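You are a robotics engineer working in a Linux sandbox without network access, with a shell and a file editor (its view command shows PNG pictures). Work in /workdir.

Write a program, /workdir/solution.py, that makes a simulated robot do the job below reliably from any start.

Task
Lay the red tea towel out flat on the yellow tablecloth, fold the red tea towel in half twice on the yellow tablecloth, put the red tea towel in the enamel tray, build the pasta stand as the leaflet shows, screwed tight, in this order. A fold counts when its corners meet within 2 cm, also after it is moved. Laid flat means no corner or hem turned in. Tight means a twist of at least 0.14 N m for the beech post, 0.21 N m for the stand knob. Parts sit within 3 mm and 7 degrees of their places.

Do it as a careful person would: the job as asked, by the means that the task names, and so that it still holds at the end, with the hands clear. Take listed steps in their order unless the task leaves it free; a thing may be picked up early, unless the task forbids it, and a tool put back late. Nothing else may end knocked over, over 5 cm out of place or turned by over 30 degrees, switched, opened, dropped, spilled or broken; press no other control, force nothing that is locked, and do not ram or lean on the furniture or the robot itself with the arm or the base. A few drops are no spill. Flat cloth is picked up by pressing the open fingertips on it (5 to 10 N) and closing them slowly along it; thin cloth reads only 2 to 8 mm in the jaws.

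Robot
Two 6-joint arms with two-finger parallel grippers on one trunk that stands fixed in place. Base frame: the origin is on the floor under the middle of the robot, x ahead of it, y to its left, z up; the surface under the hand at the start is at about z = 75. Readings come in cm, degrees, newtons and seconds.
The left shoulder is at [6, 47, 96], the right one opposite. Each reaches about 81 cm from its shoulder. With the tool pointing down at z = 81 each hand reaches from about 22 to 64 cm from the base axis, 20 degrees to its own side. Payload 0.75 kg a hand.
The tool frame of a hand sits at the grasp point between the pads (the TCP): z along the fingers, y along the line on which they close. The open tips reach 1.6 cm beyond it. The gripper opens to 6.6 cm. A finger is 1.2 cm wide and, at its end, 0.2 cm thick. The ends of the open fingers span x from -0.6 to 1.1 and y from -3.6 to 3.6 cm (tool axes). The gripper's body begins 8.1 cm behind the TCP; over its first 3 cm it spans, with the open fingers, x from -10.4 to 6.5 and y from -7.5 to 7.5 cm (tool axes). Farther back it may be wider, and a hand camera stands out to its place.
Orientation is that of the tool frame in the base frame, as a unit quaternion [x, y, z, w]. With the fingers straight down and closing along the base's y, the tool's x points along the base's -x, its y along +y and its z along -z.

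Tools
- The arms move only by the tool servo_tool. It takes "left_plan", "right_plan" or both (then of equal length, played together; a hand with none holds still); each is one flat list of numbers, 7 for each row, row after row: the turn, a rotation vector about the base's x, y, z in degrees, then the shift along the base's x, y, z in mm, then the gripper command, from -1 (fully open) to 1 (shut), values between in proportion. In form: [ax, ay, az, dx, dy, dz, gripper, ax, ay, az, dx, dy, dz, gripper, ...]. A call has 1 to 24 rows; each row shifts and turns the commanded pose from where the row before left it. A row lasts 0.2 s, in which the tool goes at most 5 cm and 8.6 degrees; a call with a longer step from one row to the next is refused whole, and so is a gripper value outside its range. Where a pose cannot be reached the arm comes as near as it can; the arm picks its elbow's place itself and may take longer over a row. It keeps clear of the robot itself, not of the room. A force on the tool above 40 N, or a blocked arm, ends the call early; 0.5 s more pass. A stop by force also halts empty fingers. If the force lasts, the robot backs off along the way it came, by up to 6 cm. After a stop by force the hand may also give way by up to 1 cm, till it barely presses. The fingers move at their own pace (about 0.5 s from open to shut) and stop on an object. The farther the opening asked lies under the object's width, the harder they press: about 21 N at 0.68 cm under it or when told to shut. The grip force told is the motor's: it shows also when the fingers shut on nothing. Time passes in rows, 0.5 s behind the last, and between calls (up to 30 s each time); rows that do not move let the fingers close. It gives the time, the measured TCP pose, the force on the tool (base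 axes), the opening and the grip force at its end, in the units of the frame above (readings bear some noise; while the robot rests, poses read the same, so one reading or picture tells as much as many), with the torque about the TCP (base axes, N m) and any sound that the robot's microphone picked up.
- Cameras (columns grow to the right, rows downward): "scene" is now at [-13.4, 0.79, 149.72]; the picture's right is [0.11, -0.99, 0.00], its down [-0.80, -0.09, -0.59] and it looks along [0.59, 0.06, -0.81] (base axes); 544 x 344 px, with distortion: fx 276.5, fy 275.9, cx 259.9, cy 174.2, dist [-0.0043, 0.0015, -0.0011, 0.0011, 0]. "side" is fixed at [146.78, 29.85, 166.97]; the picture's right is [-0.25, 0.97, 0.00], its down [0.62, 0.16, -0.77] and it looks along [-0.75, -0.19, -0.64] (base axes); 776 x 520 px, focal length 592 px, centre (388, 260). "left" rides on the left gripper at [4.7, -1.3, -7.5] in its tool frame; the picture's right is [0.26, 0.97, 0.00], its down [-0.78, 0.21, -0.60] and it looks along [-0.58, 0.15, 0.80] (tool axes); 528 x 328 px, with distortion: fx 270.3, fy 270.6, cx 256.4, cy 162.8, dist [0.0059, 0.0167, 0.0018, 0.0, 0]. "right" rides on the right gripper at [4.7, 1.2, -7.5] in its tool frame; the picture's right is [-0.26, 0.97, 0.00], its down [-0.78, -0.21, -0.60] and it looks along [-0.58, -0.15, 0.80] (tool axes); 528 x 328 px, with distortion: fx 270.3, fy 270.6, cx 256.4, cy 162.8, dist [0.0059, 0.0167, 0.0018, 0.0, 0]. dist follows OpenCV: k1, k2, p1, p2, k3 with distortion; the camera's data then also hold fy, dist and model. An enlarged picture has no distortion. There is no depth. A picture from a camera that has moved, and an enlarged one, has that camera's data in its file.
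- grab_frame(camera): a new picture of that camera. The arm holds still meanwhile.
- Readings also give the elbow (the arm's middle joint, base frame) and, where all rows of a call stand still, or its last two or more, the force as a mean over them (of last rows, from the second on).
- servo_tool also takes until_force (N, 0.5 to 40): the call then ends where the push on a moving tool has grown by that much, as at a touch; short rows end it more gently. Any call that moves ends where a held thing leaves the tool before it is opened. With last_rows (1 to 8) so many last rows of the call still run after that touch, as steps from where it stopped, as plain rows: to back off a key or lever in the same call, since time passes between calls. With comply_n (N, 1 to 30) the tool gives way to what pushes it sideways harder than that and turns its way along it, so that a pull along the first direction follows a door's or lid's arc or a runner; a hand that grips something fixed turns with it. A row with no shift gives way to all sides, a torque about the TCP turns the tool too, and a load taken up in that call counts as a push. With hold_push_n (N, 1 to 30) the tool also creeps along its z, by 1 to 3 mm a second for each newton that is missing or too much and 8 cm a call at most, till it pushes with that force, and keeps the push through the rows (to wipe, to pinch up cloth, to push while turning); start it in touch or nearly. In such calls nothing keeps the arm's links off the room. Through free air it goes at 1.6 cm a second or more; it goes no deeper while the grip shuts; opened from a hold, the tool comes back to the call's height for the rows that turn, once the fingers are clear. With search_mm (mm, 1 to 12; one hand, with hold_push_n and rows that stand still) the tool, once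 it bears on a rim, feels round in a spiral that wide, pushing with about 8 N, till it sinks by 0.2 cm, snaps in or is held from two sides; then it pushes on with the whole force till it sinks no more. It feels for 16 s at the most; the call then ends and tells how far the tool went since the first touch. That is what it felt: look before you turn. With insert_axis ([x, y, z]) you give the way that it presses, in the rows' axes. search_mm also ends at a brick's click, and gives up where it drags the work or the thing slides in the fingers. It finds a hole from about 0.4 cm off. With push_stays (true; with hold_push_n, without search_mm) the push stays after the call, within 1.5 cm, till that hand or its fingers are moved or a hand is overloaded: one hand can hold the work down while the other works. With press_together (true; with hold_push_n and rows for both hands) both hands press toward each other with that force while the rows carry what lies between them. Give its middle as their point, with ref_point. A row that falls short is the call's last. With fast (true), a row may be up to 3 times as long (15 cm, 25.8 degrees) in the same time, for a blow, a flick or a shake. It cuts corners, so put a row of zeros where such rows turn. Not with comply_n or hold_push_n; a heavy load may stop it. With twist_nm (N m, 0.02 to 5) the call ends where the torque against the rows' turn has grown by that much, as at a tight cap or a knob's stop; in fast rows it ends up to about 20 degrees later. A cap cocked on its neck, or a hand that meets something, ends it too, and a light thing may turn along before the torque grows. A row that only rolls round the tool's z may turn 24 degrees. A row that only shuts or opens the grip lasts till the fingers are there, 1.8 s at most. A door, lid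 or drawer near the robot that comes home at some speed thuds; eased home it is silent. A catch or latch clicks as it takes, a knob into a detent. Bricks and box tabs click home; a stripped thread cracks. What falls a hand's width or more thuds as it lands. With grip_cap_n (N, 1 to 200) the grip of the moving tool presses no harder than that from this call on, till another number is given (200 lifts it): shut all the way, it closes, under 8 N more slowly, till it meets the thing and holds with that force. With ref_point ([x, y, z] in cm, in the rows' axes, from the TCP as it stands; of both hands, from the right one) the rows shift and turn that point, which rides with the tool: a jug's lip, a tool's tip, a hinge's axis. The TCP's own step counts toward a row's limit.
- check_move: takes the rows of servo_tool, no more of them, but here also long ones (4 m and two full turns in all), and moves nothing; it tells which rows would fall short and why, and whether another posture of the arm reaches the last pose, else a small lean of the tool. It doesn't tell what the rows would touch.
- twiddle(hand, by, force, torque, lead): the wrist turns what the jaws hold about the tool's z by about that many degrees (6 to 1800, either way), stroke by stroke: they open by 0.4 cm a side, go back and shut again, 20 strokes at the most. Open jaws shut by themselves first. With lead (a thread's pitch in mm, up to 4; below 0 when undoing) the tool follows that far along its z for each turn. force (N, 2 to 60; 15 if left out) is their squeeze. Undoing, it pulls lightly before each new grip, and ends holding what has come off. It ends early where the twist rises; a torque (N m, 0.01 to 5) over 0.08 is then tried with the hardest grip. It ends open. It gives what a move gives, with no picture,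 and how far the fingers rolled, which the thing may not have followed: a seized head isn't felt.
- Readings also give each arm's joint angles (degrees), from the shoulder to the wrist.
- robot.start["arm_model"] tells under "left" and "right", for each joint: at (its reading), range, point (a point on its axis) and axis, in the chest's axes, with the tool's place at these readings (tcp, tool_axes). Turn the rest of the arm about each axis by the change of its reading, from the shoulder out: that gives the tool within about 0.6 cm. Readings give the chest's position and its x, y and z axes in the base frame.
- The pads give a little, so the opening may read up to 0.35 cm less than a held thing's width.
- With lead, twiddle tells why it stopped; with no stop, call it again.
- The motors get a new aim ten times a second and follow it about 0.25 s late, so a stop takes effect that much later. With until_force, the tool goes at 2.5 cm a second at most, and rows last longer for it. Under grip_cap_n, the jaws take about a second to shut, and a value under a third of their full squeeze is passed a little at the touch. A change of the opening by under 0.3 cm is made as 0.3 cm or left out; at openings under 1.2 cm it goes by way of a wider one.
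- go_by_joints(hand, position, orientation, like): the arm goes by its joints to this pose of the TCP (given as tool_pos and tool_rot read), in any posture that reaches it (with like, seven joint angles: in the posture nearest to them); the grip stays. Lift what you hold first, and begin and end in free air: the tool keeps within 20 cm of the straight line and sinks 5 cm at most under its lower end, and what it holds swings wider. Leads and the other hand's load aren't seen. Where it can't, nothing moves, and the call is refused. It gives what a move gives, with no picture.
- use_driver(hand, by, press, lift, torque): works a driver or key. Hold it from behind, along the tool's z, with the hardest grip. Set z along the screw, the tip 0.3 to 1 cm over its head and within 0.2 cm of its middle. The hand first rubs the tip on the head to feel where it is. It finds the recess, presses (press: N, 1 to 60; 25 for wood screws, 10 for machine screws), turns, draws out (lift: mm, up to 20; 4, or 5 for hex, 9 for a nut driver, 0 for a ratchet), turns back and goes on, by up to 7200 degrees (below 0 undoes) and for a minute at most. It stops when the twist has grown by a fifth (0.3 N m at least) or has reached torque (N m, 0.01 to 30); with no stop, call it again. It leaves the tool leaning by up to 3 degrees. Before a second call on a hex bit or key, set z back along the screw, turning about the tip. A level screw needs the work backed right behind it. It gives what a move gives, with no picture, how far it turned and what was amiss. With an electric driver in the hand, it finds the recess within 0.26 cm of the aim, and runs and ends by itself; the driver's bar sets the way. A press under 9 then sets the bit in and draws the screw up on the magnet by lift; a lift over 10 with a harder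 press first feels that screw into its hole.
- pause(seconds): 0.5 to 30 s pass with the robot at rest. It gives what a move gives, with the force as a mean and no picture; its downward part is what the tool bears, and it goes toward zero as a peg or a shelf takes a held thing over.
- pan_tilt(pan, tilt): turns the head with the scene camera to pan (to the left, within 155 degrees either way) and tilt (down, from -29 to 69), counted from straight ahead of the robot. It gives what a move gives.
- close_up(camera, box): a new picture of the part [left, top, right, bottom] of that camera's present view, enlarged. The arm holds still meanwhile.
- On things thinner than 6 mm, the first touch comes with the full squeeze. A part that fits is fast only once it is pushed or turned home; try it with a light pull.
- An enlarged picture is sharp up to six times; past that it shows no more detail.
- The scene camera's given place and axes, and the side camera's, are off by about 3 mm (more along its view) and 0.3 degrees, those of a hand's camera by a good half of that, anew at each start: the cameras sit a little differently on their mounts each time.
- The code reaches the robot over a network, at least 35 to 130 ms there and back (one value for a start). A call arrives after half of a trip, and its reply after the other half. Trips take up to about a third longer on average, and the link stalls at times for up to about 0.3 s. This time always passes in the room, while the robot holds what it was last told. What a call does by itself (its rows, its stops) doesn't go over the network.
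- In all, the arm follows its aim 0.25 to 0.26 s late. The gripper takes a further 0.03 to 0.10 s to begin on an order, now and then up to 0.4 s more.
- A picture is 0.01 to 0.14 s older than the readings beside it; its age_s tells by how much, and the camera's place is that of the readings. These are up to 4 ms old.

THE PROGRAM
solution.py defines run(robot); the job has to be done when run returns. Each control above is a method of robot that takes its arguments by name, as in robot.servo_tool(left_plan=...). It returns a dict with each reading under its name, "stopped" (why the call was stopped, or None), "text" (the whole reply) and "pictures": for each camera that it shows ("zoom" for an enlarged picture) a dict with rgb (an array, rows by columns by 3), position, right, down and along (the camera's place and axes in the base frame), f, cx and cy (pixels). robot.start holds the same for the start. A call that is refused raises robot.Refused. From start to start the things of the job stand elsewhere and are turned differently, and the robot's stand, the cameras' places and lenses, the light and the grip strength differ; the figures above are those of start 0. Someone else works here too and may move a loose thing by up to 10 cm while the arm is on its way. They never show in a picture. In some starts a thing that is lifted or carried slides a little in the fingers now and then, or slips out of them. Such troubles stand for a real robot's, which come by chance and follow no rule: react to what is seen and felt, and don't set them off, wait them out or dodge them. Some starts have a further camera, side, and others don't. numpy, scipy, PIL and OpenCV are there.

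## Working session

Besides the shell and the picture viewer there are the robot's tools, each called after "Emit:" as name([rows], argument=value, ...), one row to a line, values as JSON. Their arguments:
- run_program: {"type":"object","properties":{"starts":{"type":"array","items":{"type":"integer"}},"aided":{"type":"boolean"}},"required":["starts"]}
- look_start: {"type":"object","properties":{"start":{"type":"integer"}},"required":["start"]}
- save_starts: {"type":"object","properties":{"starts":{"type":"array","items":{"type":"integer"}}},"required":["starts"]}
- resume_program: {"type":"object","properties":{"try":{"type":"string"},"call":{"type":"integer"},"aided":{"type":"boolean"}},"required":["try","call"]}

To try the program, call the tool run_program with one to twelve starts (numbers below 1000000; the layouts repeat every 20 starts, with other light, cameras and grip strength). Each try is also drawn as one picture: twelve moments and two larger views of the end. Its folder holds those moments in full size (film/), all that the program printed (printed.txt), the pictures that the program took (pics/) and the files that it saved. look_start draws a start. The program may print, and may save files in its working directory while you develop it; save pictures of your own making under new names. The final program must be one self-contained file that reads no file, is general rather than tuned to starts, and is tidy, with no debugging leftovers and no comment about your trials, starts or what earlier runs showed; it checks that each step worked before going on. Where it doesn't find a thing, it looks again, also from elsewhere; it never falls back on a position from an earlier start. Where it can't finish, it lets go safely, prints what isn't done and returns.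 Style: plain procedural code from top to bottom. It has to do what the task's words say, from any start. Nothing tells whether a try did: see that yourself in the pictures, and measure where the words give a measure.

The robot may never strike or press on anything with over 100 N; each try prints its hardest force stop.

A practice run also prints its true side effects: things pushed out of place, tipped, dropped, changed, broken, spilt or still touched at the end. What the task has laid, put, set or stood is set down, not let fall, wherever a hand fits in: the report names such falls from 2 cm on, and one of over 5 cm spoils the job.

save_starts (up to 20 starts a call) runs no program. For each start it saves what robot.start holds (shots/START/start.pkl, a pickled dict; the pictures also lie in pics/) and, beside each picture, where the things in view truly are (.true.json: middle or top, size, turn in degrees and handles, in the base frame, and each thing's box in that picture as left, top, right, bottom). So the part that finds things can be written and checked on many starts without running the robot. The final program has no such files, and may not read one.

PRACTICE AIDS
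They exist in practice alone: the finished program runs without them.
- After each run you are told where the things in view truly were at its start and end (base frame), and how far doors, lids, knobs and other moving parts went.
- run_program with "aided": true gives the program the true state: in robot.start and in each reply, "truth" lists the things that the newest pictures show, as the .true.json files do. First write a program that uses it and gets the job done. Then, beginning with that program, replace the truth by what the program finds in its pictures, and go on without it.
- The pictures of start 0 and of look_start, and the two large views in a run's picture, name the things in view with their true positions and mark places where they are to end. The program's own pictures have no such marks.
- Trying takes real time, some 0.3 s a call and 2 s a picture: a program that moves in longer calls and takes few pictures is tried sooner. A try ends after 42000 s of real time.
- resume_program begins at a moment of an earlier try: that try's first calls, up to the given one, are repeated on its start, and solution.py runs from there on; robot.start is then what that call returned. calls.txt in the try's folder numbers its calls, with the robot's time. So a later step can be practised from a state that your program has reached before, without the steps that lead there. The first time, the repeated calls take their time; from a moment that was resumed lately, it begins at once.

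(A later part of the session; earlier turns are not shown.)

Emit:
run_program(starts=[260,261,262,264,265,272,273,274,275,276,277,279], aided=true)

```text
start 260: the program ran to its end; ended at 1578 s after 1120 calls; force stops 0; side effects: none; picture: runs/157_start260/film.png
truly, at the start (base frame, cm): red tea towel middle [46.5, 27.3, 76.0], its own corners [[29.7, 34.5, 75.1], [28.4, 21.3, 75.1], [63.8, 21.8, 75.1], [61.5, 36.3, 75.1]], 51% lying open; yellow tablecloth top [58.6, 16.1, 75.0], turned -90.0 degrees; towel tray top [39.6, 48.6, 75.4], turned -75.0 degrees; marble foot middle [50.1, 3.1, 77.6], turned -90.0 degrees; walnut hub middle [34.6, 5.1, 77.0], turned -90.0 degrees; brass washer middle [49.1, -12.9, 76.9], turned -90.0 degrees; drying rod middle [36.1, -2.4, 77.1], turned -90.0 degrees; drying rod middle [36.1, -6.2, 77.1], turned -90.0 degrees; drying rod middle [36.1, -10.0, 77.1], turned -90.0 degrees; drying rod middle [36.1, -13.8, 77.1], turned -90.0 degrees; drying rod middle [36.1, -17.6, 77.1], turned -90.0 degrees; drying rod middle [36.1, -21.4, 77.1], turned -90.0 degrees; drying rod middle [36.1, -25.3, 77.1], turned -90.0 degrees; drying rod middle [36.1, -29.0, 77.1], turned -90.0 degrees; beech post middle [55.6, -17.8, 77.7], turned 0.0 degrees; stand knob middle [49.1, -20.9, 77.4], turned -90.0 degrees
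truly, at the end (base frame, cm): red tea towel middle [38.2, 50.1, 75.9], its own corners [[45.5, 58.3, 77.2], [45.5, 58.8, 75.5], [45.6, 58.2, 75.7], [43.6, 59.6, 77.4]], 28% lying open; yellow tablecloth top [58.6, 16.1, 75.0], turned -90.0 degrees; towel tray top [39.5, 48.7, 75.4], turned -74.0 degrees; marble foot middle [42.3, 20.3, 76.7], turned 99.0 degrees; walnut hub middle [42.2, 20.3, 98.3], turned 151.0 degrees; brass washer middle [42.2, 20.3, 99.6], turned -167.0 degrees; drying rod middle [39.8, 28.5, 98.1], turned -163.0 degrees; drying rod middle [50.5, 22.7, 98.1], turned 107.0 degrees; drying rod middle [44.6, 12.1, 98.1], turned 16.0 degrees; drying rod middle [34.0, 17.9, 98.1], turned -73.0 degrees; drying rod middle [34.7, 24.4, 98.1], turned -118.0 degrees; drying rod middle [46.3, 27.9, 98.1], turned 152.0 degrees; drying rod middle [49.7, 16.1, 98.1], turned 60.0 degrees; drying rod middle [38.2, 12.8, 98.1], turned -28.0 degrees; beech post middle [42.3, 20.3, 89.1], turned -49.0 degrees; stand knob middle [42.3, 20.3, 101.3], turned 73.0 degrees
Trying again: the towel does not lie flat.
Trying again: a rod does not go into the hub.
The folded towel is in the tray and the pasta stand is built.

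start 261: the program ran to its end; ended at 1579 s after 1146 calls; force stops 0; side effects: none; picture: runs/157_start261/film.png
truly, at the start (base frame, cm): red tea towel middle [44.4, 25.1, 75.9], its own corners [[26.8, 29.2, 75.1], [27.8, 15.8, 75.1], [62.3, 22.8, 75.1], [57.6, 36.5, 75.1]], 52% lying open; yellow tablecloth top [58.6, 16.1, 75.0], turned -90.0 degrees; towel tray top [38.9, 52.2, 75.4], turned -88.0 degrees; marble foot middle [50.1, 3.1, 77.6], turned -90.0 degrees; walnut hub middle [34.6, 5.1, 77.0], turned -90.0 degrees; brass washer middle [49.1, -12.9, 76.9], turned -90.0 degrees; drying rod middle [36.1, -2.4, 77.1], turned -90.0 degrees; drying rod middle [36.1, -6.2, 77.1], turned -90.0 degrees; drying rod middle [36.1, -10.0, 77.1], turned -90.0 degrees; drying rod middle [36.1, -13.8, 77.1], turned -90.0 degrees; drying rod middle [36.1, -17.6, 77.1], turned -90.0 degrees; drying rod middle [36.1, -21.4, 77.1], turned -90.0 degrees; drying rod middle [36.1, -25.2, 77.1], turned -90.0 degrees; drying rod middle [36.1, -29.0, 77.1], turned -90.0 degrees; beech post middle [55.6, -17.8, 77.7], turned 0.0 degrees; stand knob middle [49.1, -20.9, 77.4], turned -90.0 degrees
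truly, at the end (base frame, cm): red tea towel middle [38.1, 53.8, 75.8], its own corners [[47.0, 60.5, 76.5], [47.5, 60.7, 75.5], [46.9, 60.4, 75.7], [45.8, 61.3, 75.7]], 28% lying open; yellow tablecloth top [58.6, 16.1, 75.0], turned -90.0 degrees; towel tray top [39.2, 51.6, 75.4], turned -88.0 degrees; marble foot middle [41.5, 20.3, 76.7], turned 64.0 degrees; walnut hub middle [41.6, 20.3, 98.3], turned 153.0 degrees; brass washer middle [41.6, 20.3, 99.6], turned -169.0 degrees; drying rod middle [49.2, 16.4, 98.1], turned 63.0 degrees; drying rod middle [39.0, 28.5, 98.1], turned -162.0 degrees; drying rod middle [49.7, 22.8, 98.1], turned 107.0 degrees; drying rod middle [44.4, 12.2, 98.1], turned 20.0 degrees; drying rod middle [33.4, 17.7, 98.1], turned -72.0 degrees; drying rod middle [37.6, 12.7, 98.1], turned -27.0 degrees; drying rod middle [33.9, 24.2, 98.1], turned -117.0 degrees; drying rod middle [45.5, 27.9, 98.1], turned 152.0 degrees; beech post middle [41.5, 20.3, 89.1], turned -53.0 degrees; stand knob middle [41.5, 20.3, 101.4], turned 65.0 degrees
Trying again: the tray did not come along.
Trying again: the fingers miss the rod.
Trying again: an arm was stopped on its way.
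The folded towel is in the tray and the pasta stand is built.

start 262: the program ran to its end; ended at 1586 s after 1042 calls; force stops 0; side effects: none; picture: runs/157_start262/film.png
truly, at the start (base frame, cm): red tea towel middle [39.4, 23.3, 76.2], its own corners [[22.1, 29.7, 75.1], [22.0, 16.5, 75.1], [56.8, 18.7, 75.1], [54.0, 33.0, 75.1]], 48% lying open; yellow tablecloth top [58.6, 16.1, 75.0], turned -90.0 degrees; towel tray top [41.1, 51.1, 75.4], turned -90.0 degrees; marble foot middle [50.1, 3.1, 77.6], turned -90.0 degrees; walnut hub middle [34.6, 5.1, 77.0], turned -90.0 degrees; brass washer middle [49.1, -12.9, 76.9], turned -90.0 degrees; drying rod middle [36.1, -2.4, 77.1], turned -90.0 degrees; drying rod middle [36.1, -6.2, 77.1], turned -90.0 degrees; drying rod middle [36.1, -10.0, 77.1], turned -90.0 degrees; drying rod middle [36.1, -13.8, 77.1], turned -90.0 degrees; drying rod middle [36.1, -17.6, 77.1], turned -90.0 degrees; drying rod middle [36.1, -21.4, 77.1], turned -90.0 degrees; drying rod middle [36.1, -25.2, 77.1], turned -90.0 degrees; drying rod middle [36.1, -29.0, 77.1], turned -90.0 degrees; beech post middle [55.6, -17.8, 77.7], turned 0.0 degrees; stand knob middle [49.1, -20.9, 77.4], turned -90.0 degrees
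truly, at the end (base frame, cm): red tea towel middle [39.5, 53.0, 75.8], its own corners [[48.9, 58.9, 76.0], [48.9, 59.8, 75.7], [48.3, 59.7, 75.8], [47.5, 59.9, 75.9]], 27% lying open; yellow tablecloth top [58.6, 16.1, 75.0], turned -90.0 degrees; towel tray top [40.9, 50.8, 75.4], turned -90.0 degrees; marble foot middle [41.5, 19.8, 76.7], turned 76.0 degrees; walnut hub middle [41.5, 19.8, 98.3], turned 149.0 degrees; brass washer middle [41.5, 19.8, 99.6], turned -169.0 degrees; drying rod middle [39.4, 28.1, 98.1], turned -166.0 degrees; drying rod middle [49.8, 21.9, 98.1], turned 104.0 degrees; drying rod middle [43.7, 11.5, 98.1], turned 15.0 degrees; drying rod middle [33.2, 17.8, 98.1], turned -76.0 degrees; drying rod middle [34.3, 24.3, 98.1], turned -122.0 degrees; drying rod middle [45.9, 27.1, 98.1], turned 149.0 degrees; drying rod middle [48.9, 15.4, 98.1], turned 60.0 degrees; drying rod middle [37.1, 12.4, 98.1], turned -30.0 degrees; beech post middle [41.5, 19.8, 89.1], turned -71.0 degrees; stand knob middle [41.5, 19.8, 101.3], turned 56.0 degrees
The folded towel is in the tray and the pasta stand is built.

start 264: the program ran to its end; ended at 1414 s after 992 calls; force stops 0; side effects: none; picture: runs/157_start264/film.png
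truly, at the start (base frame, cm): red tea towel middle [41.8, 24.1, 75.9], its own corners [[25.4, 31.3, 75.1], [23.8, 18.0, 75.1], [59.0, 18.5, 75.1], [56.8, 32.9, 75.1]], 52% lying open; yellow tablecloth top [58.6, 16.1, 75.0], turned -90.0 degrees; towel tray top [40.9, 46.1, 75.4], turned -87.0 degrees; marble foot middle [50.1, 3.1, 77.6], turned -90.0 degrees; walnut hub middle [34.6, 5.1, 77.0], turned -90.0 degrees; brass washer middle [49.1, -12.9, 76.9], turned -90.0 degrees; drying rod middle [36.1, -2.4, 77.1], turned -90.0 degrees; drying rod middle [36.1, -6.2, 77.1], turned -90.0 degrees; drying rod middle [36.1, -10.0, 77.1], turned -90.0 degrees; drying rod middle [36.1, -13.8, 77.1], turned -90.0 degrees; drying rod middle [36.1, -17.6, 77.1], turned -90.0 degrees; drying rod middle [36.1, -21.4, 77.1], turned -90.0 degrees; drying rod middle [36.1, -25.2, 77.1], turned -90.0 degrees; drying rod middle [36.1, -29.0, 77.1], turned -90.0 degrees; beech post middle [55.6, -17.8, 77.7], turned 0.0 degrees; stand knob middle [49.1, -20.9, 77.4], turned -90.0 degrees
truly, at the end (base frame, cm): red tea towel middle [39.1, 47.6, 76.4], its own corners [[47.7, 53.2, 76.0], [49.2, 52.0, 75.5], [48.8, 52.3, 75.7], [47.6, 53.9, 75.7]], 25% lying open; yellow tablecloth top [58.6, 16.1, 75.0], turned -90.0 degrees; towel tray top [40.8, 45.8, 75.4], turned -87.0 degrees; marble foot middle [41.9, 20.3, 76.7], turned 122.0 degrees; walnut hub middle [41.9, 20.3, 98.3], turned 151.0 degrees; brass washer middle [42.0, 20.3, 99.6], turned -164.0 degrees; drying rod middle [39.3, 28.8, 98.0], turned -162.0 degrees; drying rod middle [50.2, 22.6, 98.1], turned 105.0 degrees; drying rod middle [44.3, 12.0, 98.1], turned 16.0 degrees; drying rod middle [33.7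, 17.8, 98.1], turned -72.0 degrees; drying rod middle [34.3, 24.4, 98.1], turned -118.0 degrees; drying rod middle [45.9, 27.9, 98.1], turned 153.0 degrees; drying rod middle [49.3, 16.0, 98.1], turned 60.0 degrees; drying rod middle [37.8, 12.8, 98.1], turned -29.0 degrees; beech post middle [41.9, 20.3, 89.1], turned -24.0 degrees; stand knob middle [41.9, 20.3, 101.3], turned 43.0 degrees
The folded towel is in the tray and the pasta stand is built.

start 265: the program ran to its end; ended at 1508 s after 1053 calls; force stops 0; side effects: none; picture: runs/157_start265/film.png
truly, at the start (base frame, cm): red tea towel middle [47.1, 25.1, 76.2], its own corners [[30.8, 33.2, 75.1], [29.1, 20.2, 75.1], [63.6, 18.9, 75.1], [62.8, 33.0, 75.1]], 48% lying open; yellow tablecloth top [58.6, 16.1, 75.0], turned -90.0 degrees; towel tray top [40.6, 48.4, 75.4], turned -86.0 degrees; marble foot middle [50.1, 3.1, 77.6], turned -90.0 degrees; walnut hub middle [34.6, 5.1, 77.0], turned -90.0 degrees; brass washer middle [49.1, -12.9, 76.9], turned -90.0 degrees; drying rod middle [36.1, -2.4, 77.1], turned -90.0 degrees; drying rod middle [36.1, -6.2, 77.1], turned -90.0 degrees; drying rod middle [36.1, -10.0, 77.1], turned -90.0 degrees; drying rod middle [36.1, -13.8, 77.1], turned -90.0 degrees; drying rod middle [36.1, -17.6, 77.1], turned -90.0 degrees; drying rod middle [36.1, -21.4, 77.1], turned -90.0 degrees; drying rod middle [36.1, -25.2, 77.1], turned -90.0 degrees; drying rod middle [36.1, -29.0, 77.1], turned -90.0 degrees; beech post middle [55.6, -17.8, 77.7], turned 0.0 degrees; stand knob middle [49.1, -20.9, 77.4], turned -90.0 degrees
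truly, at the end (base frame, cm): red tea towel middle [38.4, 47.8, 76.4], its own corners [[44.0, 39.8, 75.5], [49.1, 55.1, 75.5], [49.4, 54.5, 76.0], [44.6, 57.9, 76.8]], 33% lying open; yellow tablecloth top [58.6, 16.1, 75.0], turned -90.0 degrees; towel tray top [40.2, 48.6, 75.4], turned -86.0 degrees; marble foot middle [41.4, 20.3, 76.7], turned 25.0 degrees; walnut hub middle [41.4, 20.3, 98.3], turned 64.0 degrees; brass washer middle [41.4, 20.2, 99.6], turned 100.0 degrees; drying rod middle [38.5, 28.4, 98.1], turned -160.0 degrees; drying rod middle [49.5, 23.0, 98.1], turned 108.0 degrees; drying rod middle [44.1, 12.2, 98.1], turned 19.0 degrees; drying rod middle [33.3, 17.4, 98.1], turned -70.0 degrees; drying rod middle [33.6, 23.9, 98.1], turned -115.0 degrees; drying rod middle [45.2, 28.0, 98.1], turned 154.0 degrees; drying rod middle [49.1, 16.6, 98.1], turned 65.0 degrees; drying rod middle [37.6, 12.6, 98.1], turned -26.0 degrees; beech post middle [41.4, 20.3, 89.1], turned -126.0 degrees; stand knob middle [41.4, 20.3, 101.3], turned -18.0 degrees
The folded towel is in the tray and the pasta stand is built.

start 272: the program ran to its end; ended at 1701 s after 1205 calls; force stops 0; side effects: none; picture: runs/157_start272/film.png
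truly, at the start (base frame, cm): red tea towel middle [41.4, 25.3, 75.9], its own corners [[23.9, 29.8, 75.1], [24.5, 16.4, 75.1], [59.3, 22.5, 75.1], [54.8, 36.4, 75.1]], 51% lying open; yellow tablecloth top [58.6, 16.1, 75.0], turned -90.0 degrees; towel tray top [39.7, 45.4, 75.4], turned -90.0 degrees; marble foot middle [50.1, 3.1, 77.6], turned -90.0 degrees; walnut hub middle [34.6, 5.1, 77.0], turned -90.0 degrees; brass washer middle [49.1, -12.9, 76.9], turned -90.0 degrees; drying rod middle [36.1, -2.4, 77.1], turned -90.0 degrees; drying rod middle [36.1, -6.2, 77.1], turned -90.0 degrees; drying rod middle [36.1, -10.0, 77.1], turned -90.0 degrees; drying rod middle [36.1, -13.8, 77.1], turned -90.0 degrees; drying rod middle [36.1, -17.6, 77.1], turned -90.0 degrees; drying rod middle [36.1, -21.4, 77.1], turned -90.0 degrees; drying rod middle [36.1, -25.2, 77.1], turned -90.0 degrees; drying rod middle [36.1, -29.0, 77.1], turned -90.0 degrees; beech post middle [55.6, -17.8, 77.7], turned 0.0 degrees; stand knob middle [49.1, -20.9, 77.4], turned -90.0 degrees
truly, at the end (base frame, cm): red tea towel middle [38.4, 48.2, 75.9], its own corners [[47.6, 54.8, 76.5], [47.3, 54.8, 75.6], [47.7, 53.8, 75.7], [45.2, 54.8, 78.8]], 27% lying open; yellow tablecloth top [58.6, 16.1, 75.0], turned -90.0 degrees; towel tray top [39.9, 45.2, 75.4], turned -88.0 degrees; marble foot middle [41.8, 20.9, 76.7], turned 60.0 degrees; walnut hub middle [41.8, 20.9, 98.3], turned 107.0 degrees; brass washer middle [41.8, 20.9, 99.6], turned 139.0 degrees; drying rod middle [40.7, 33.3, 75.5], turned 106.0 degrees; drying rod middle [53.2, 12.9, 76.2], turned -25.0 degrees; drying rod middle [29.5, 30.4, 75.5], turned 129.0 degrees; drying rod middle [31.3, 30.5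, 75.5], turned -52.0 degrees; drying rod middle [53.3, 25.0, 75.5], turned 14.0 degrees; drying rod middle [45.7, 12.4, 77.4], turned -97.0 degrees; drying rod middle [38.8, 18.0, 77.7], turned -160.0 degrees; drying rod middle [40.3, 24.8, 78.0], turned -20.0 degrees; beech post middle [41.8, 20.9, 89.1], turned -93.0 degrees; stand knob middle [41.8, 20.9, 101.4], turned -163.0 degrees
Trying again: a rod does not go into the hub.
Trying again: a rod does not go into the hub.
Trying again: a rod does not go into the hub.
Gave up building the pasta stand, because a rod is missing.
Not done: building the pasta stand.

start 273: the program ran to its end; ended at 1502 s after 1054 calls; force stops 0; side effects: none; picture: runs/157_start273/film.png
truly, at the start (base frame, cm): red tea towel middle [41.7, 27.0, 76.1], its own corners [[24.7, 33.5, 75.1], [24.1, 20.6, 75.1], [59.2, 22.1, 75.1], [56.5, 36.4, 75.1]], 49% lying open; yellow tablecloth top [58.6, 16.1, 75.0], turned -90.0 degrees; towel tray top [40.6, 49.4, 75.4], turned -82.0 degrees; marble foot middle [50.1, 3.1, 77.6], turned -90.0 degrees; walnut hub middle [34.6, 5.1, 77.0], turned -90.0 degrees; brass washer middle [49.1, -12.9, 76.9], turned -90.0 degrees; drying rod middle [36.1, -2.4, 77.1], turned -90.0 degrees; drying rod middle [36.1, -6.2, 77.1], turned -90.0 degrees; drying rod middle [36.1, -10.0, 77.1], turned -90.0 degrees; drying rod middle [36.1, -13.8, 77.1], turned -90.0 degrees; drying rod middle [36.1, -17.6, 77.1], turned -90.0 degrees; drying rod middle [36.1, -21.4, 77.1], turned -90.0 degrees; drying rod middle [36.1, -25.2, 77.1], turned -90.0 degrees; drying rod middle [36.1, -29.0, 77.1], turned -90.0 degrees; beech post middle [55.6, -17.8, 77.7], turned 0.0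 degrees; stand knob middle [49.1, -20.9, 77.4], turned -90.0 degrees
truly, at the end (base frame, cm): red tea towel middle [38.8, 48.8, 77.0], its own corners [[47.1, 58.9, 75.5], [38.7, 51.2, 75.5], [45.3, 56.7, 75.5], [40.3, 53.6, 75.6]], 25% lying open; yellow tablecloth top [58.6, 16.1, 75.0], turned -90.0 degrees; towel tray top [40.4, 49.0, 75.4], turned -83.0 degrees; marble foot middle [41.7, 20.5, 76.7], turned 116.0 degrees; walnut hub middle [41.8, 20.5, 98.3], turned 151.0 degrees; brass washer middle [41.8, 20.5, 99.6], turned -171.0 degrees; drying rod middle [39.3, 28.7, 98.1], turned -163.0 degrees; drying rod middle [50.0, 22.9, 98.1], turned 107.0 degrees; drying rod middle [43.9, 12.2, 98.1], turned 15.0 degrees; drying rod middle [33.5, 18.1, 98.1], turned -74.0 degrees; drying rod middle [34.3, 24.8, 98.1], turned -120.0 degrees; drying rod middle [45.8, 28.0, 98.1], turned 152.0 degrees; drying rod middle [49.2, 16.2, 98.1], turned 60.0 degrees; drying rod middle [37.5, 13.0, 98.1], turned -29.0 degrees; beech post middle [41.7, 20.5, 89.1], turned -38.0 degrees; stand knob middle [41.7, 20.5, 101.4], turned 75.0 degrees
Trying again: a rod does not go into the hub.
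The folded towel is in the tray and the pasta stand is built.

start 274: the program ran to its end; ended at 819 s after 518 calls; force stops 1, the hardest at 40 N; side effects: none; picture: runs/157_start274/film.png
truly, at the start (base frame, cm): red tea towel middle [43.2, 25.0, 76.0], its own corners [[26.9, 33.0, 75.1], [24.8, 19.8, 75.1], [60.1, 18.1, 75.1], [58.8, 32.9, 75.1]], 51% lying open; yellow tablecloth top [58.6, 16.1, 75.0], turned -90.0 degrees; towel tray top [36.7, 45.5, 75.4], turned -89.0 degrees; marble foot middle [50.1, 3.1, 77.6], turned -90.0 degrees; walnut hub middle [34.6, 5.1, 77.0], turned -90.0 degrees; brass washer middle [49.1, -12.9, 76.9], turned -90.0 degrees; drying rod middle [36.1, -2.4, 77.1], turned -90.0 degrees; drying rod middle [36.1, -6.2, 77.1], turned -90.0 degrees; drying rod middle [36.1, -10.0, 77.1], turned -90.0 degrees; drying rod middle [36.1, -13.8, 77.1], turned -90.0 degrees; drying rod middle [36.1, -17.6, 77.1], turned -90.0 degrees; drying rod middle [36.1, -21.4, 77.1], turned -90.0 degrees; drying rod middle [36.1, -25.3, 77.1], turned -90.0 degrees; drying rod middle [36.1, -29.0, 77.1], turned -90.0 degrees; beech post middle [55.6, -17.8, 77.7], turned 0.0 degrees; stand knob middle [49.1, -20.9, 77.4], turned -90.0 degrees
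truly, at the end (base frame, cm): red tea towel middle [38.9, 47.6, 75.8], its own corners [[47.7, 54.1, 76.7], [46.3, 54.3, 75.5], [45.8, 54.3, 75.7], [46.4, 54.3, 77.7]], 26% lying open; yellow tablecloth top [58.6, 16.1, 75.0], turned -90.0 degrees; towel tray top [37.7, 44.8, 75.4], turned -89.0 degrees; marble foot middle [41.7, 19.8, 77.2], turned -85.0 degrees; walnut hub middle [32.6, 6.9, 77.0], turned -87.0 degrees; brass washer middle [48.1, -10.3, 76.9], turned -87.0 degrees; drying rod middle [34.5, -0.5, 77.1], turned -87.0 degrees; drying rod middle [34.7, -4.3, 77.1], turned -87.0 degrees; drying rod middle [34.9, -8.1, 77.1], turned -87.0 degrees; drying rod middle [35.1, -11.8, 77.1], turned -87.0 degrees; drying rod middle [35.4, -15.6, 77.1], turned -87.0 degrees; drying rod middle [35.6, -19.4, 77.1], turned -87.0 degrees; drying rod middle [35.8, -23.2, 77.1], turned -87.0 degrees; drying rod middle [36.1, -27.0, 77.1], turned -87.0 degrees; beech post middle [41.7, 20.7, 90.0], turned 132.0 degrees; stand knob middle [48.5, -18.2, 77.4], turned -87.0 degrees
Trying again: the tray did not come along.
Trying again: the fingers miss the post.
Trying again: the fingers miss the post.
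Gave up building the pasta stand, because the fingers miss the post.
Not done: building the pasta stand.

start 275: the program ran to its end; ended at 1193 s after 934 calls; force stops 0; side effects: none; picture: runs/157_start275/film.png
truly, at the start (base frame, cm): red tea towel middle [42.2, 25.4, 75.9], its own corners [[24.9, 30.6, 75.1], [24.9, 17.2, 75.1], [59.9, 22.0, 75.1], [56.0, 35.9, 75.1]], 51% lying open; yellow tablecloth top [58.6, 16.1, 75.0], turned -90.0 degrees; towel tray top [37.7, 53.9, 75.4], turned -94.0 degrees; marble foot middle [50.1, 3.1, 77.6], turned -90.0 degrees; walnut hub middle [34.6, 5.1, 77.0], turned -90.0 degrees; brass washer middle [49.1, -12.9, 76.9], turned -90.0 degrees; drying rod middle [36.1, -2.4, 77.1], turned -90.0 degrees; drying rod middle [36.1, -6.2, 77.1], turned -90.0 degrees; drying rod middle [36.1, -10.0, 77.1], turned -90.0 degrees; drying rod middle [36.1, -13.8, 77.1], turned -90.0 degrees; drying rod middle [36.1, -17.6, 77.1], turned -90.0 degrees; drying rod middle [36.1, -21.4, 77.1], turned -90.0 degrees; drying rod middle [36.1, -25.2, 77.1], turned -90.0 degrees; drying rod middle [36.1, -29.0, 77.1], turned -90.0 degrees; beech post middle [55.6, -17.8, 77.7], turned 0.0 degrees; stand knob middle [49.1, -20.9, 77.4], turned -90.0 degrees
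truly, at the end (base frame, cm): red tea towel middle [35.6, 55.1, 76.1], its own corners [[33.6, 44.1, 78.5], [45.3, 62.6, 76.3], [45.7, 60.8, 75.6], [43.5, 62.9, 78.8]], 29% lying open; yellow tablecloth top [58.6, 16.1, 75.0], turned -90.0 degrees; towel tray top [37.6, 53.8, 75.4], turned -94.0 degrees; marble foot middle [42.0, 20.6, 76.7], turned -145.0 degrees; walnut hub middle [42.0, 20.5, 98.3], turned -50.0 degrees; brass washer middle [41.9, 20.6, 99.6], turned -13.0 degrees; drying rod middle [35.4, -2.2, 77.1], turned -90.0 degrees; drying rod middle [35.4, -6.0, 77.1], turned -90.0 degrees; drying rod middle [35.5, -9.8, 77.1], turned -90.0 degrees; drying rod middle [35.4, -13.6, 77.1], turned -90.0 degrees; drying rod middle [35.4, -17.4, 77.1], turned -90.0 degrees; drying rod middle [35.5, -21.2, 77.1], turned -90.0 degrees; drying rod middle [35.8, -25.0, 77.1], turned -90.0 degrees; drying rod middle [35.8, -28.8, 77.1], turned -90.0 degrees; beech post middle [42.0, 20.6, 89.1], turned 59.0 degrees; stand knob middle [33.6, 3.2, 77.3], turned -51.0 degrees
Trying again: the towel does not lie flat.
Trying again: the towel slipped from a hand.
Trying again: an arm was stopped on its way.
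Trying again: the knob is not found.
Trying again: the knob is not found.
Trying again: the knob is not found.
Trying again: the knob is not found.
Gave up building the pasta stand, because the knob is not found.
Not done: building the pasta stand.

start 276: the program ran to its end; ended at 1950 s after 1314 calls; force stops 0; side effects: none; picture: runs/157_start276/film.png
truly, at the start (base frame, cm): red tea towel middle [42.5, 25.7, 76.1], its own corners [[25.9, 33.3, 75.1], [24.6, 20.5, 75.1], [59.5, 19.3, 75.1], [58.1, 34.0, 75.1]], 48% lying open; yellow tablecloth top [58.6, 16.1, 75.0], turned -90.0 degrees; towel tray top [38.9, 52.1, 75.4], turned -83.0 degrees; marble foot middle [50.1, 3.1, 77.6], turned -90.0 degrees; walnut hub middle [34.6, 5.1, 77.0], turned -90.0 degrees; brass washer middle [49.1, -12.9, 76.9], turned -90.0 degrees; drying rod middle [36.1, -2.4, 77.1], turned -90.0 degrees; drying rod middle [36.1, -6.2, 77.1], turned -90.0 degrees; drying rod middle [36.1, -10.0, 77.1], turned -90.0 degrees; drying rod middle [36.1, -13.8, 77.1], turned -90.0 degrees; drying rod middle [36.1, -17.6, 77.1], turned -90.0 degrees; drying rod middle [36.1, -21.4, 77.1], turned -90.0 degrees; drying rod middle [36.1, -25.2, 77.1], turned -90.0 degrees; drying rod middle [36.1, -29.0, 77.1], turned -90.0 degrees; beech post middle [55.6, -17.8, 77.7], turned 0.0 degrees; stand knob middle [49.1, -20.9, 77.4], turned -90.0 degrees
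truly, at the end (base frame, cm): red tea towel middle [37.4, 53.5, 75.9], its own corners [[46.3, 60.3, 76.5], [46.4, 60.3, 75.5], [46.4, 60.1, 75.7], [45.2, 61.3, 76.1]], 27% lying open; yellow tablecloth top [58.6, 16.1, 75.0], turned -90.0 degrees; towel tray top [39.0, 51.8, 75.4], turned -82.0 degrees; marble foot middle [42.2, 20.8, 76.7], turned -121.0 degrees; walnut hub middle [42.3, 20.9, 98.3], turned 151.0 degrees; brass washer middle [42.2, 20.9, 99.6], turned -170.0 degrees; drying rod middle [39.7, 29.0, 98.1], turned -162.0 degrees; drying rod middle [50.5, 23.3, 98.1], turned 107.0 degrees; drying rod middle [44.7, 12.6, 98.1], turned 17.0 degrees; drying rod middle [38.1, 13.3, 98.1], turned -28.0 degrees; drying rod middle [34.0, 18.4, 98.1], turned -73.0 degrees; drying rod middle [34.8, 25.0, 98.1], turned -118.0 degrees; drying rod middle [46.4, 28.4, 98.1], turned 151.0 degrees; drying rod middle [49.7, 16.6, 98.1], turned 60.0 degrees; beech post middle [42.2, 20.8, 89.1], turned 92.0 degrees; stand knob middle [42.2, 20.8, 101.4], turned 84.0 degrees
Trying again: the towel slipped from a hand.
Trying again: the fingers miss the knob.
Trying again: a rod has slipped in the fingers.
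Trying again: a rod has slipped in the fingers.
Trying again: a rod has slipped in the fingers.
Trying again: a rod has slipped in the fingers.
Trying again: a rod has slipped in the fingers.
Trying again: a rod has slipped in the fingers.
Trying again: a rod has slipped in the fingers.
Trying again: an arm was stopped on its way.
Trying again: a rod has slipped in the fingers.
The folded towel is in the tray and the pasta stand is built.

start 277: the program ran to its end; ended at 1519 s after 1115 calls; force stops 0; side effects: none; picture: runs/157_start277/film.png
truly, at the start (base frame, cm): red tea towel middle [39.3, 22.4, 76.1], its own corners [[22.5, 29.3, 75.1], [21.6, 16.4, 75.1], [56.5, 17.0, 75.1], [54.3, 31.4, 75.1]], 48% lying open; yellow tablecloth top [58.6, 11.1, 75.0], turned -90.0 degrees; towel tray top [41.0, 42.7, 75.4], turned -98.0 degrees; marble foot middle [50.1, -1.9, 77.6], turned -90.0 degrees; walnut hub middle [34.6, 0.1, 77.0], turned -90.0 degrees; brass washer middle [49.1, -17.9, 76.9], turned -90.0 degrees; drying rod middle [36.1, -7.4, 77.1], turned -90.0 degrees; drying rod middle [36.1, -11.2, 77.1], turned -90.0 degrees; drying rod middle [36.1, -15.0, 77.1], turned -90.0 degrees; drying rod middle [36.1, -18.8, 77.1], turned -90.0 degrees; drying rod middle [36.1, -22.6, 77.1], turned -90.0 degrees; drying rod middle [36.1, -26.4, 77.1], turned -90.0 degrees; drying rod middle [36.1, -30.2, 77.1], turned -90.0 degrees; drying rod middle [36.1, -34.0, 77.1], turned -90.0 degrees; beech post middle [55.6, -22.8, 77.7], turned 0.0 degrees; stand knob middle [49.1, -25.9, 77.4], turned -90.0 degrees
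truly, at the end (base frame, cm): red tea towel middle [41.8, 44.8, 75.8], its own corners [[52.7, 49.3, 76.6], [51.4, 50.0, 75.5], [51.0, 50.0, 75.7], [51.6, 49.9, 75.9]], 27% lying open; yellow tablecloth top [58.6, 11.1, 75.0], turned -90.0 degrees; towel tray top [41.2, 42.2, 75.4], turned -98.0 degrees; marble foot middle [41.8, 20.4, 76.7], turned 108.0 degrees; walnut hub middle [41.8, 20.4, 98.3], turned 150.0 degrees; brass washer middle [41.8, 20.4, 99.6], turned -167.0 degrees; drying rod middle [39.4, 28.6, 98.1], turned -163.0 degrees; drying rod middle [50.1, 22.8, 98.1], turned 107.0 degrees; drying rod middle [43.9, 12.0, 98.1], turned 14.0 degrees; drying rod middle [33.6, 18.0, 98.1], turned -74.0 degrees; drying rod middle [34.3, 24.6, 98.1], turned -119.0 degrees; drying rod middle [45.9, 27.9, 98.1], turned 152.0 degrees; drying rod middle [49.2, 16.0, 98.1], turned 60.0 degrees; drying rod middle [37.4, 13.0, 98.1], turned -31.0 degrees; beech post middle [41.8, 20.4, 89.1], turned -46.0 degrees; stand knob middle [41.8, 20.4, 101.3], turned 74.0 degrees
Trying again: the hub does not go on.
The folded towel is in the tray and the pasta stand is built.

start 279: the program ran to its end; ended at 1641 s after 1114 calls; force stops 0; side effects: none; picture: runs/157_start279/film.png
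truly, at the start (base frame, cm): red tea towel middle [48.0, 27.8, 75.9], its own corners [[31.6, 34.5, 75.1], [30.1, 21.4, 75.1], [65.4, 22.4, 75.1], [63.0, 36.9, 75.1]], 52% lying open; yellow tablecloth top [58.6, 16.1, 75.0], turned -90.0 degrees; towel tray top [38.5, 53.4, 75.4], turned -83.0 degrees; marble foot middle [50.1, 3.1, 77.6], turned -90.0 degrees; walnut hub middle [34.6, 5.1, 77.0], turned -90.0 degrees; brass washer middle [49.1, -12.9, 76.9], turned -90.0 degrees; drying rod middle [36.1, -2.4, 77.1], turned -90.0 degrees; drying rod middle [36.1, -6.2, 77.1], turned -90.0 degrees; drying rod middle [36.1, -10.0, 77.1], turned -90.0 degrees; drying rod middle [36.1, -13.8, 77.1], turned -90.0 degrees; drying rod middle [36.1, -17.6, 77.1], turned -90.0 degrees; drying rod middle [36.1, -21.4, 77.1], turned -90.0 degrees; drying rod middle [36.1, -25.2, 77.1], turned -90.0 degrees; drying rod middle [36.1, -29.0, 77.1], turned -90.0 degrees; beech post middle [55.6, -17.8, 77.7], turned 0.0 degrees; stand knob middle [49.1, -20.9, 77.4], turned -90.0 degrees
truly, at the end (base frame, cm): red tea towel middle [37.7, 55.4, 75.8], its own corners [[46.6, 62.6, 76.7], [45.6, 63.5, 75.8], [45.1, 63.3, 75.9], [45.1, 63.7, 76.1]], 27% lying open; yellow tablecloth top [58.6, 16.1, 75.0], turned -90.0 degrees; towel tray top [38.1, 53.5, 75.4], turned -82.0 degrees; marble foot middle [41.9, 20.2, 76.7], turned 84.0 degrees; walnut hub middle [41.9, 20.1, 98.3], turned 152.0 degrees; brass washer middle [41.9, 20.1, 99.6], turned -165.0 degrees; drying rod middle [39.3, 28.3, 98.1], turned -162.0 degrees; drying rod middle [50.2, 22.5, 98.1], turned 107.0 degrees; drying rod middle [44.5, 12.0, 98.1], turned 18.0 degrees; drying rod middle [33.8,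 17.6, 98.1], turned -73.0 degrees; drying rod middle [34.3, 24.1, 98.1], turned -117.0 degrees; drying rod middle [46.0, 27.6, 98.1], turned 151.0 degrees; drying rod middle [49.5, 16.2, 98.1], turned 63.0 degrees; drying rod middle [37.9, 12.6, 98.1], turned -28.0 degrees; beech post middle [41.9, 20.2, 89.1], turned -62.0 degrees; stand knob middle [41.9, 20.2, 101.3], turned 61.0 degrees
Trying again: the tray did not come along.
Trying again: the towel does not lie flat.
Trying again: the towel does not lie flat.
Trying again: the knob is not where it was.
The folded towel is in the tray and the pasta stand is built.
```

```bash
cd /workdir; wc -l src/*.py | tail -20
```

```text
     5 src/s10.py
     8 src/s2.py
    27 src/s3.py
     8 src/s4.py
    16 src/s5.py
    14 src/s6.py
    44 src/s7.py
    11 src/s8.py
    10 src/s9.py
   685 src/stand.py
     5 src/t1.py
    15 src/t2.py
    29 src/t3.py
    26 src/t4.py
    27 src/t5.py
    20 src/t6.py
   826 src/towel.py
   355 src/vision.py
    65 src/x.py
  4523 total
```

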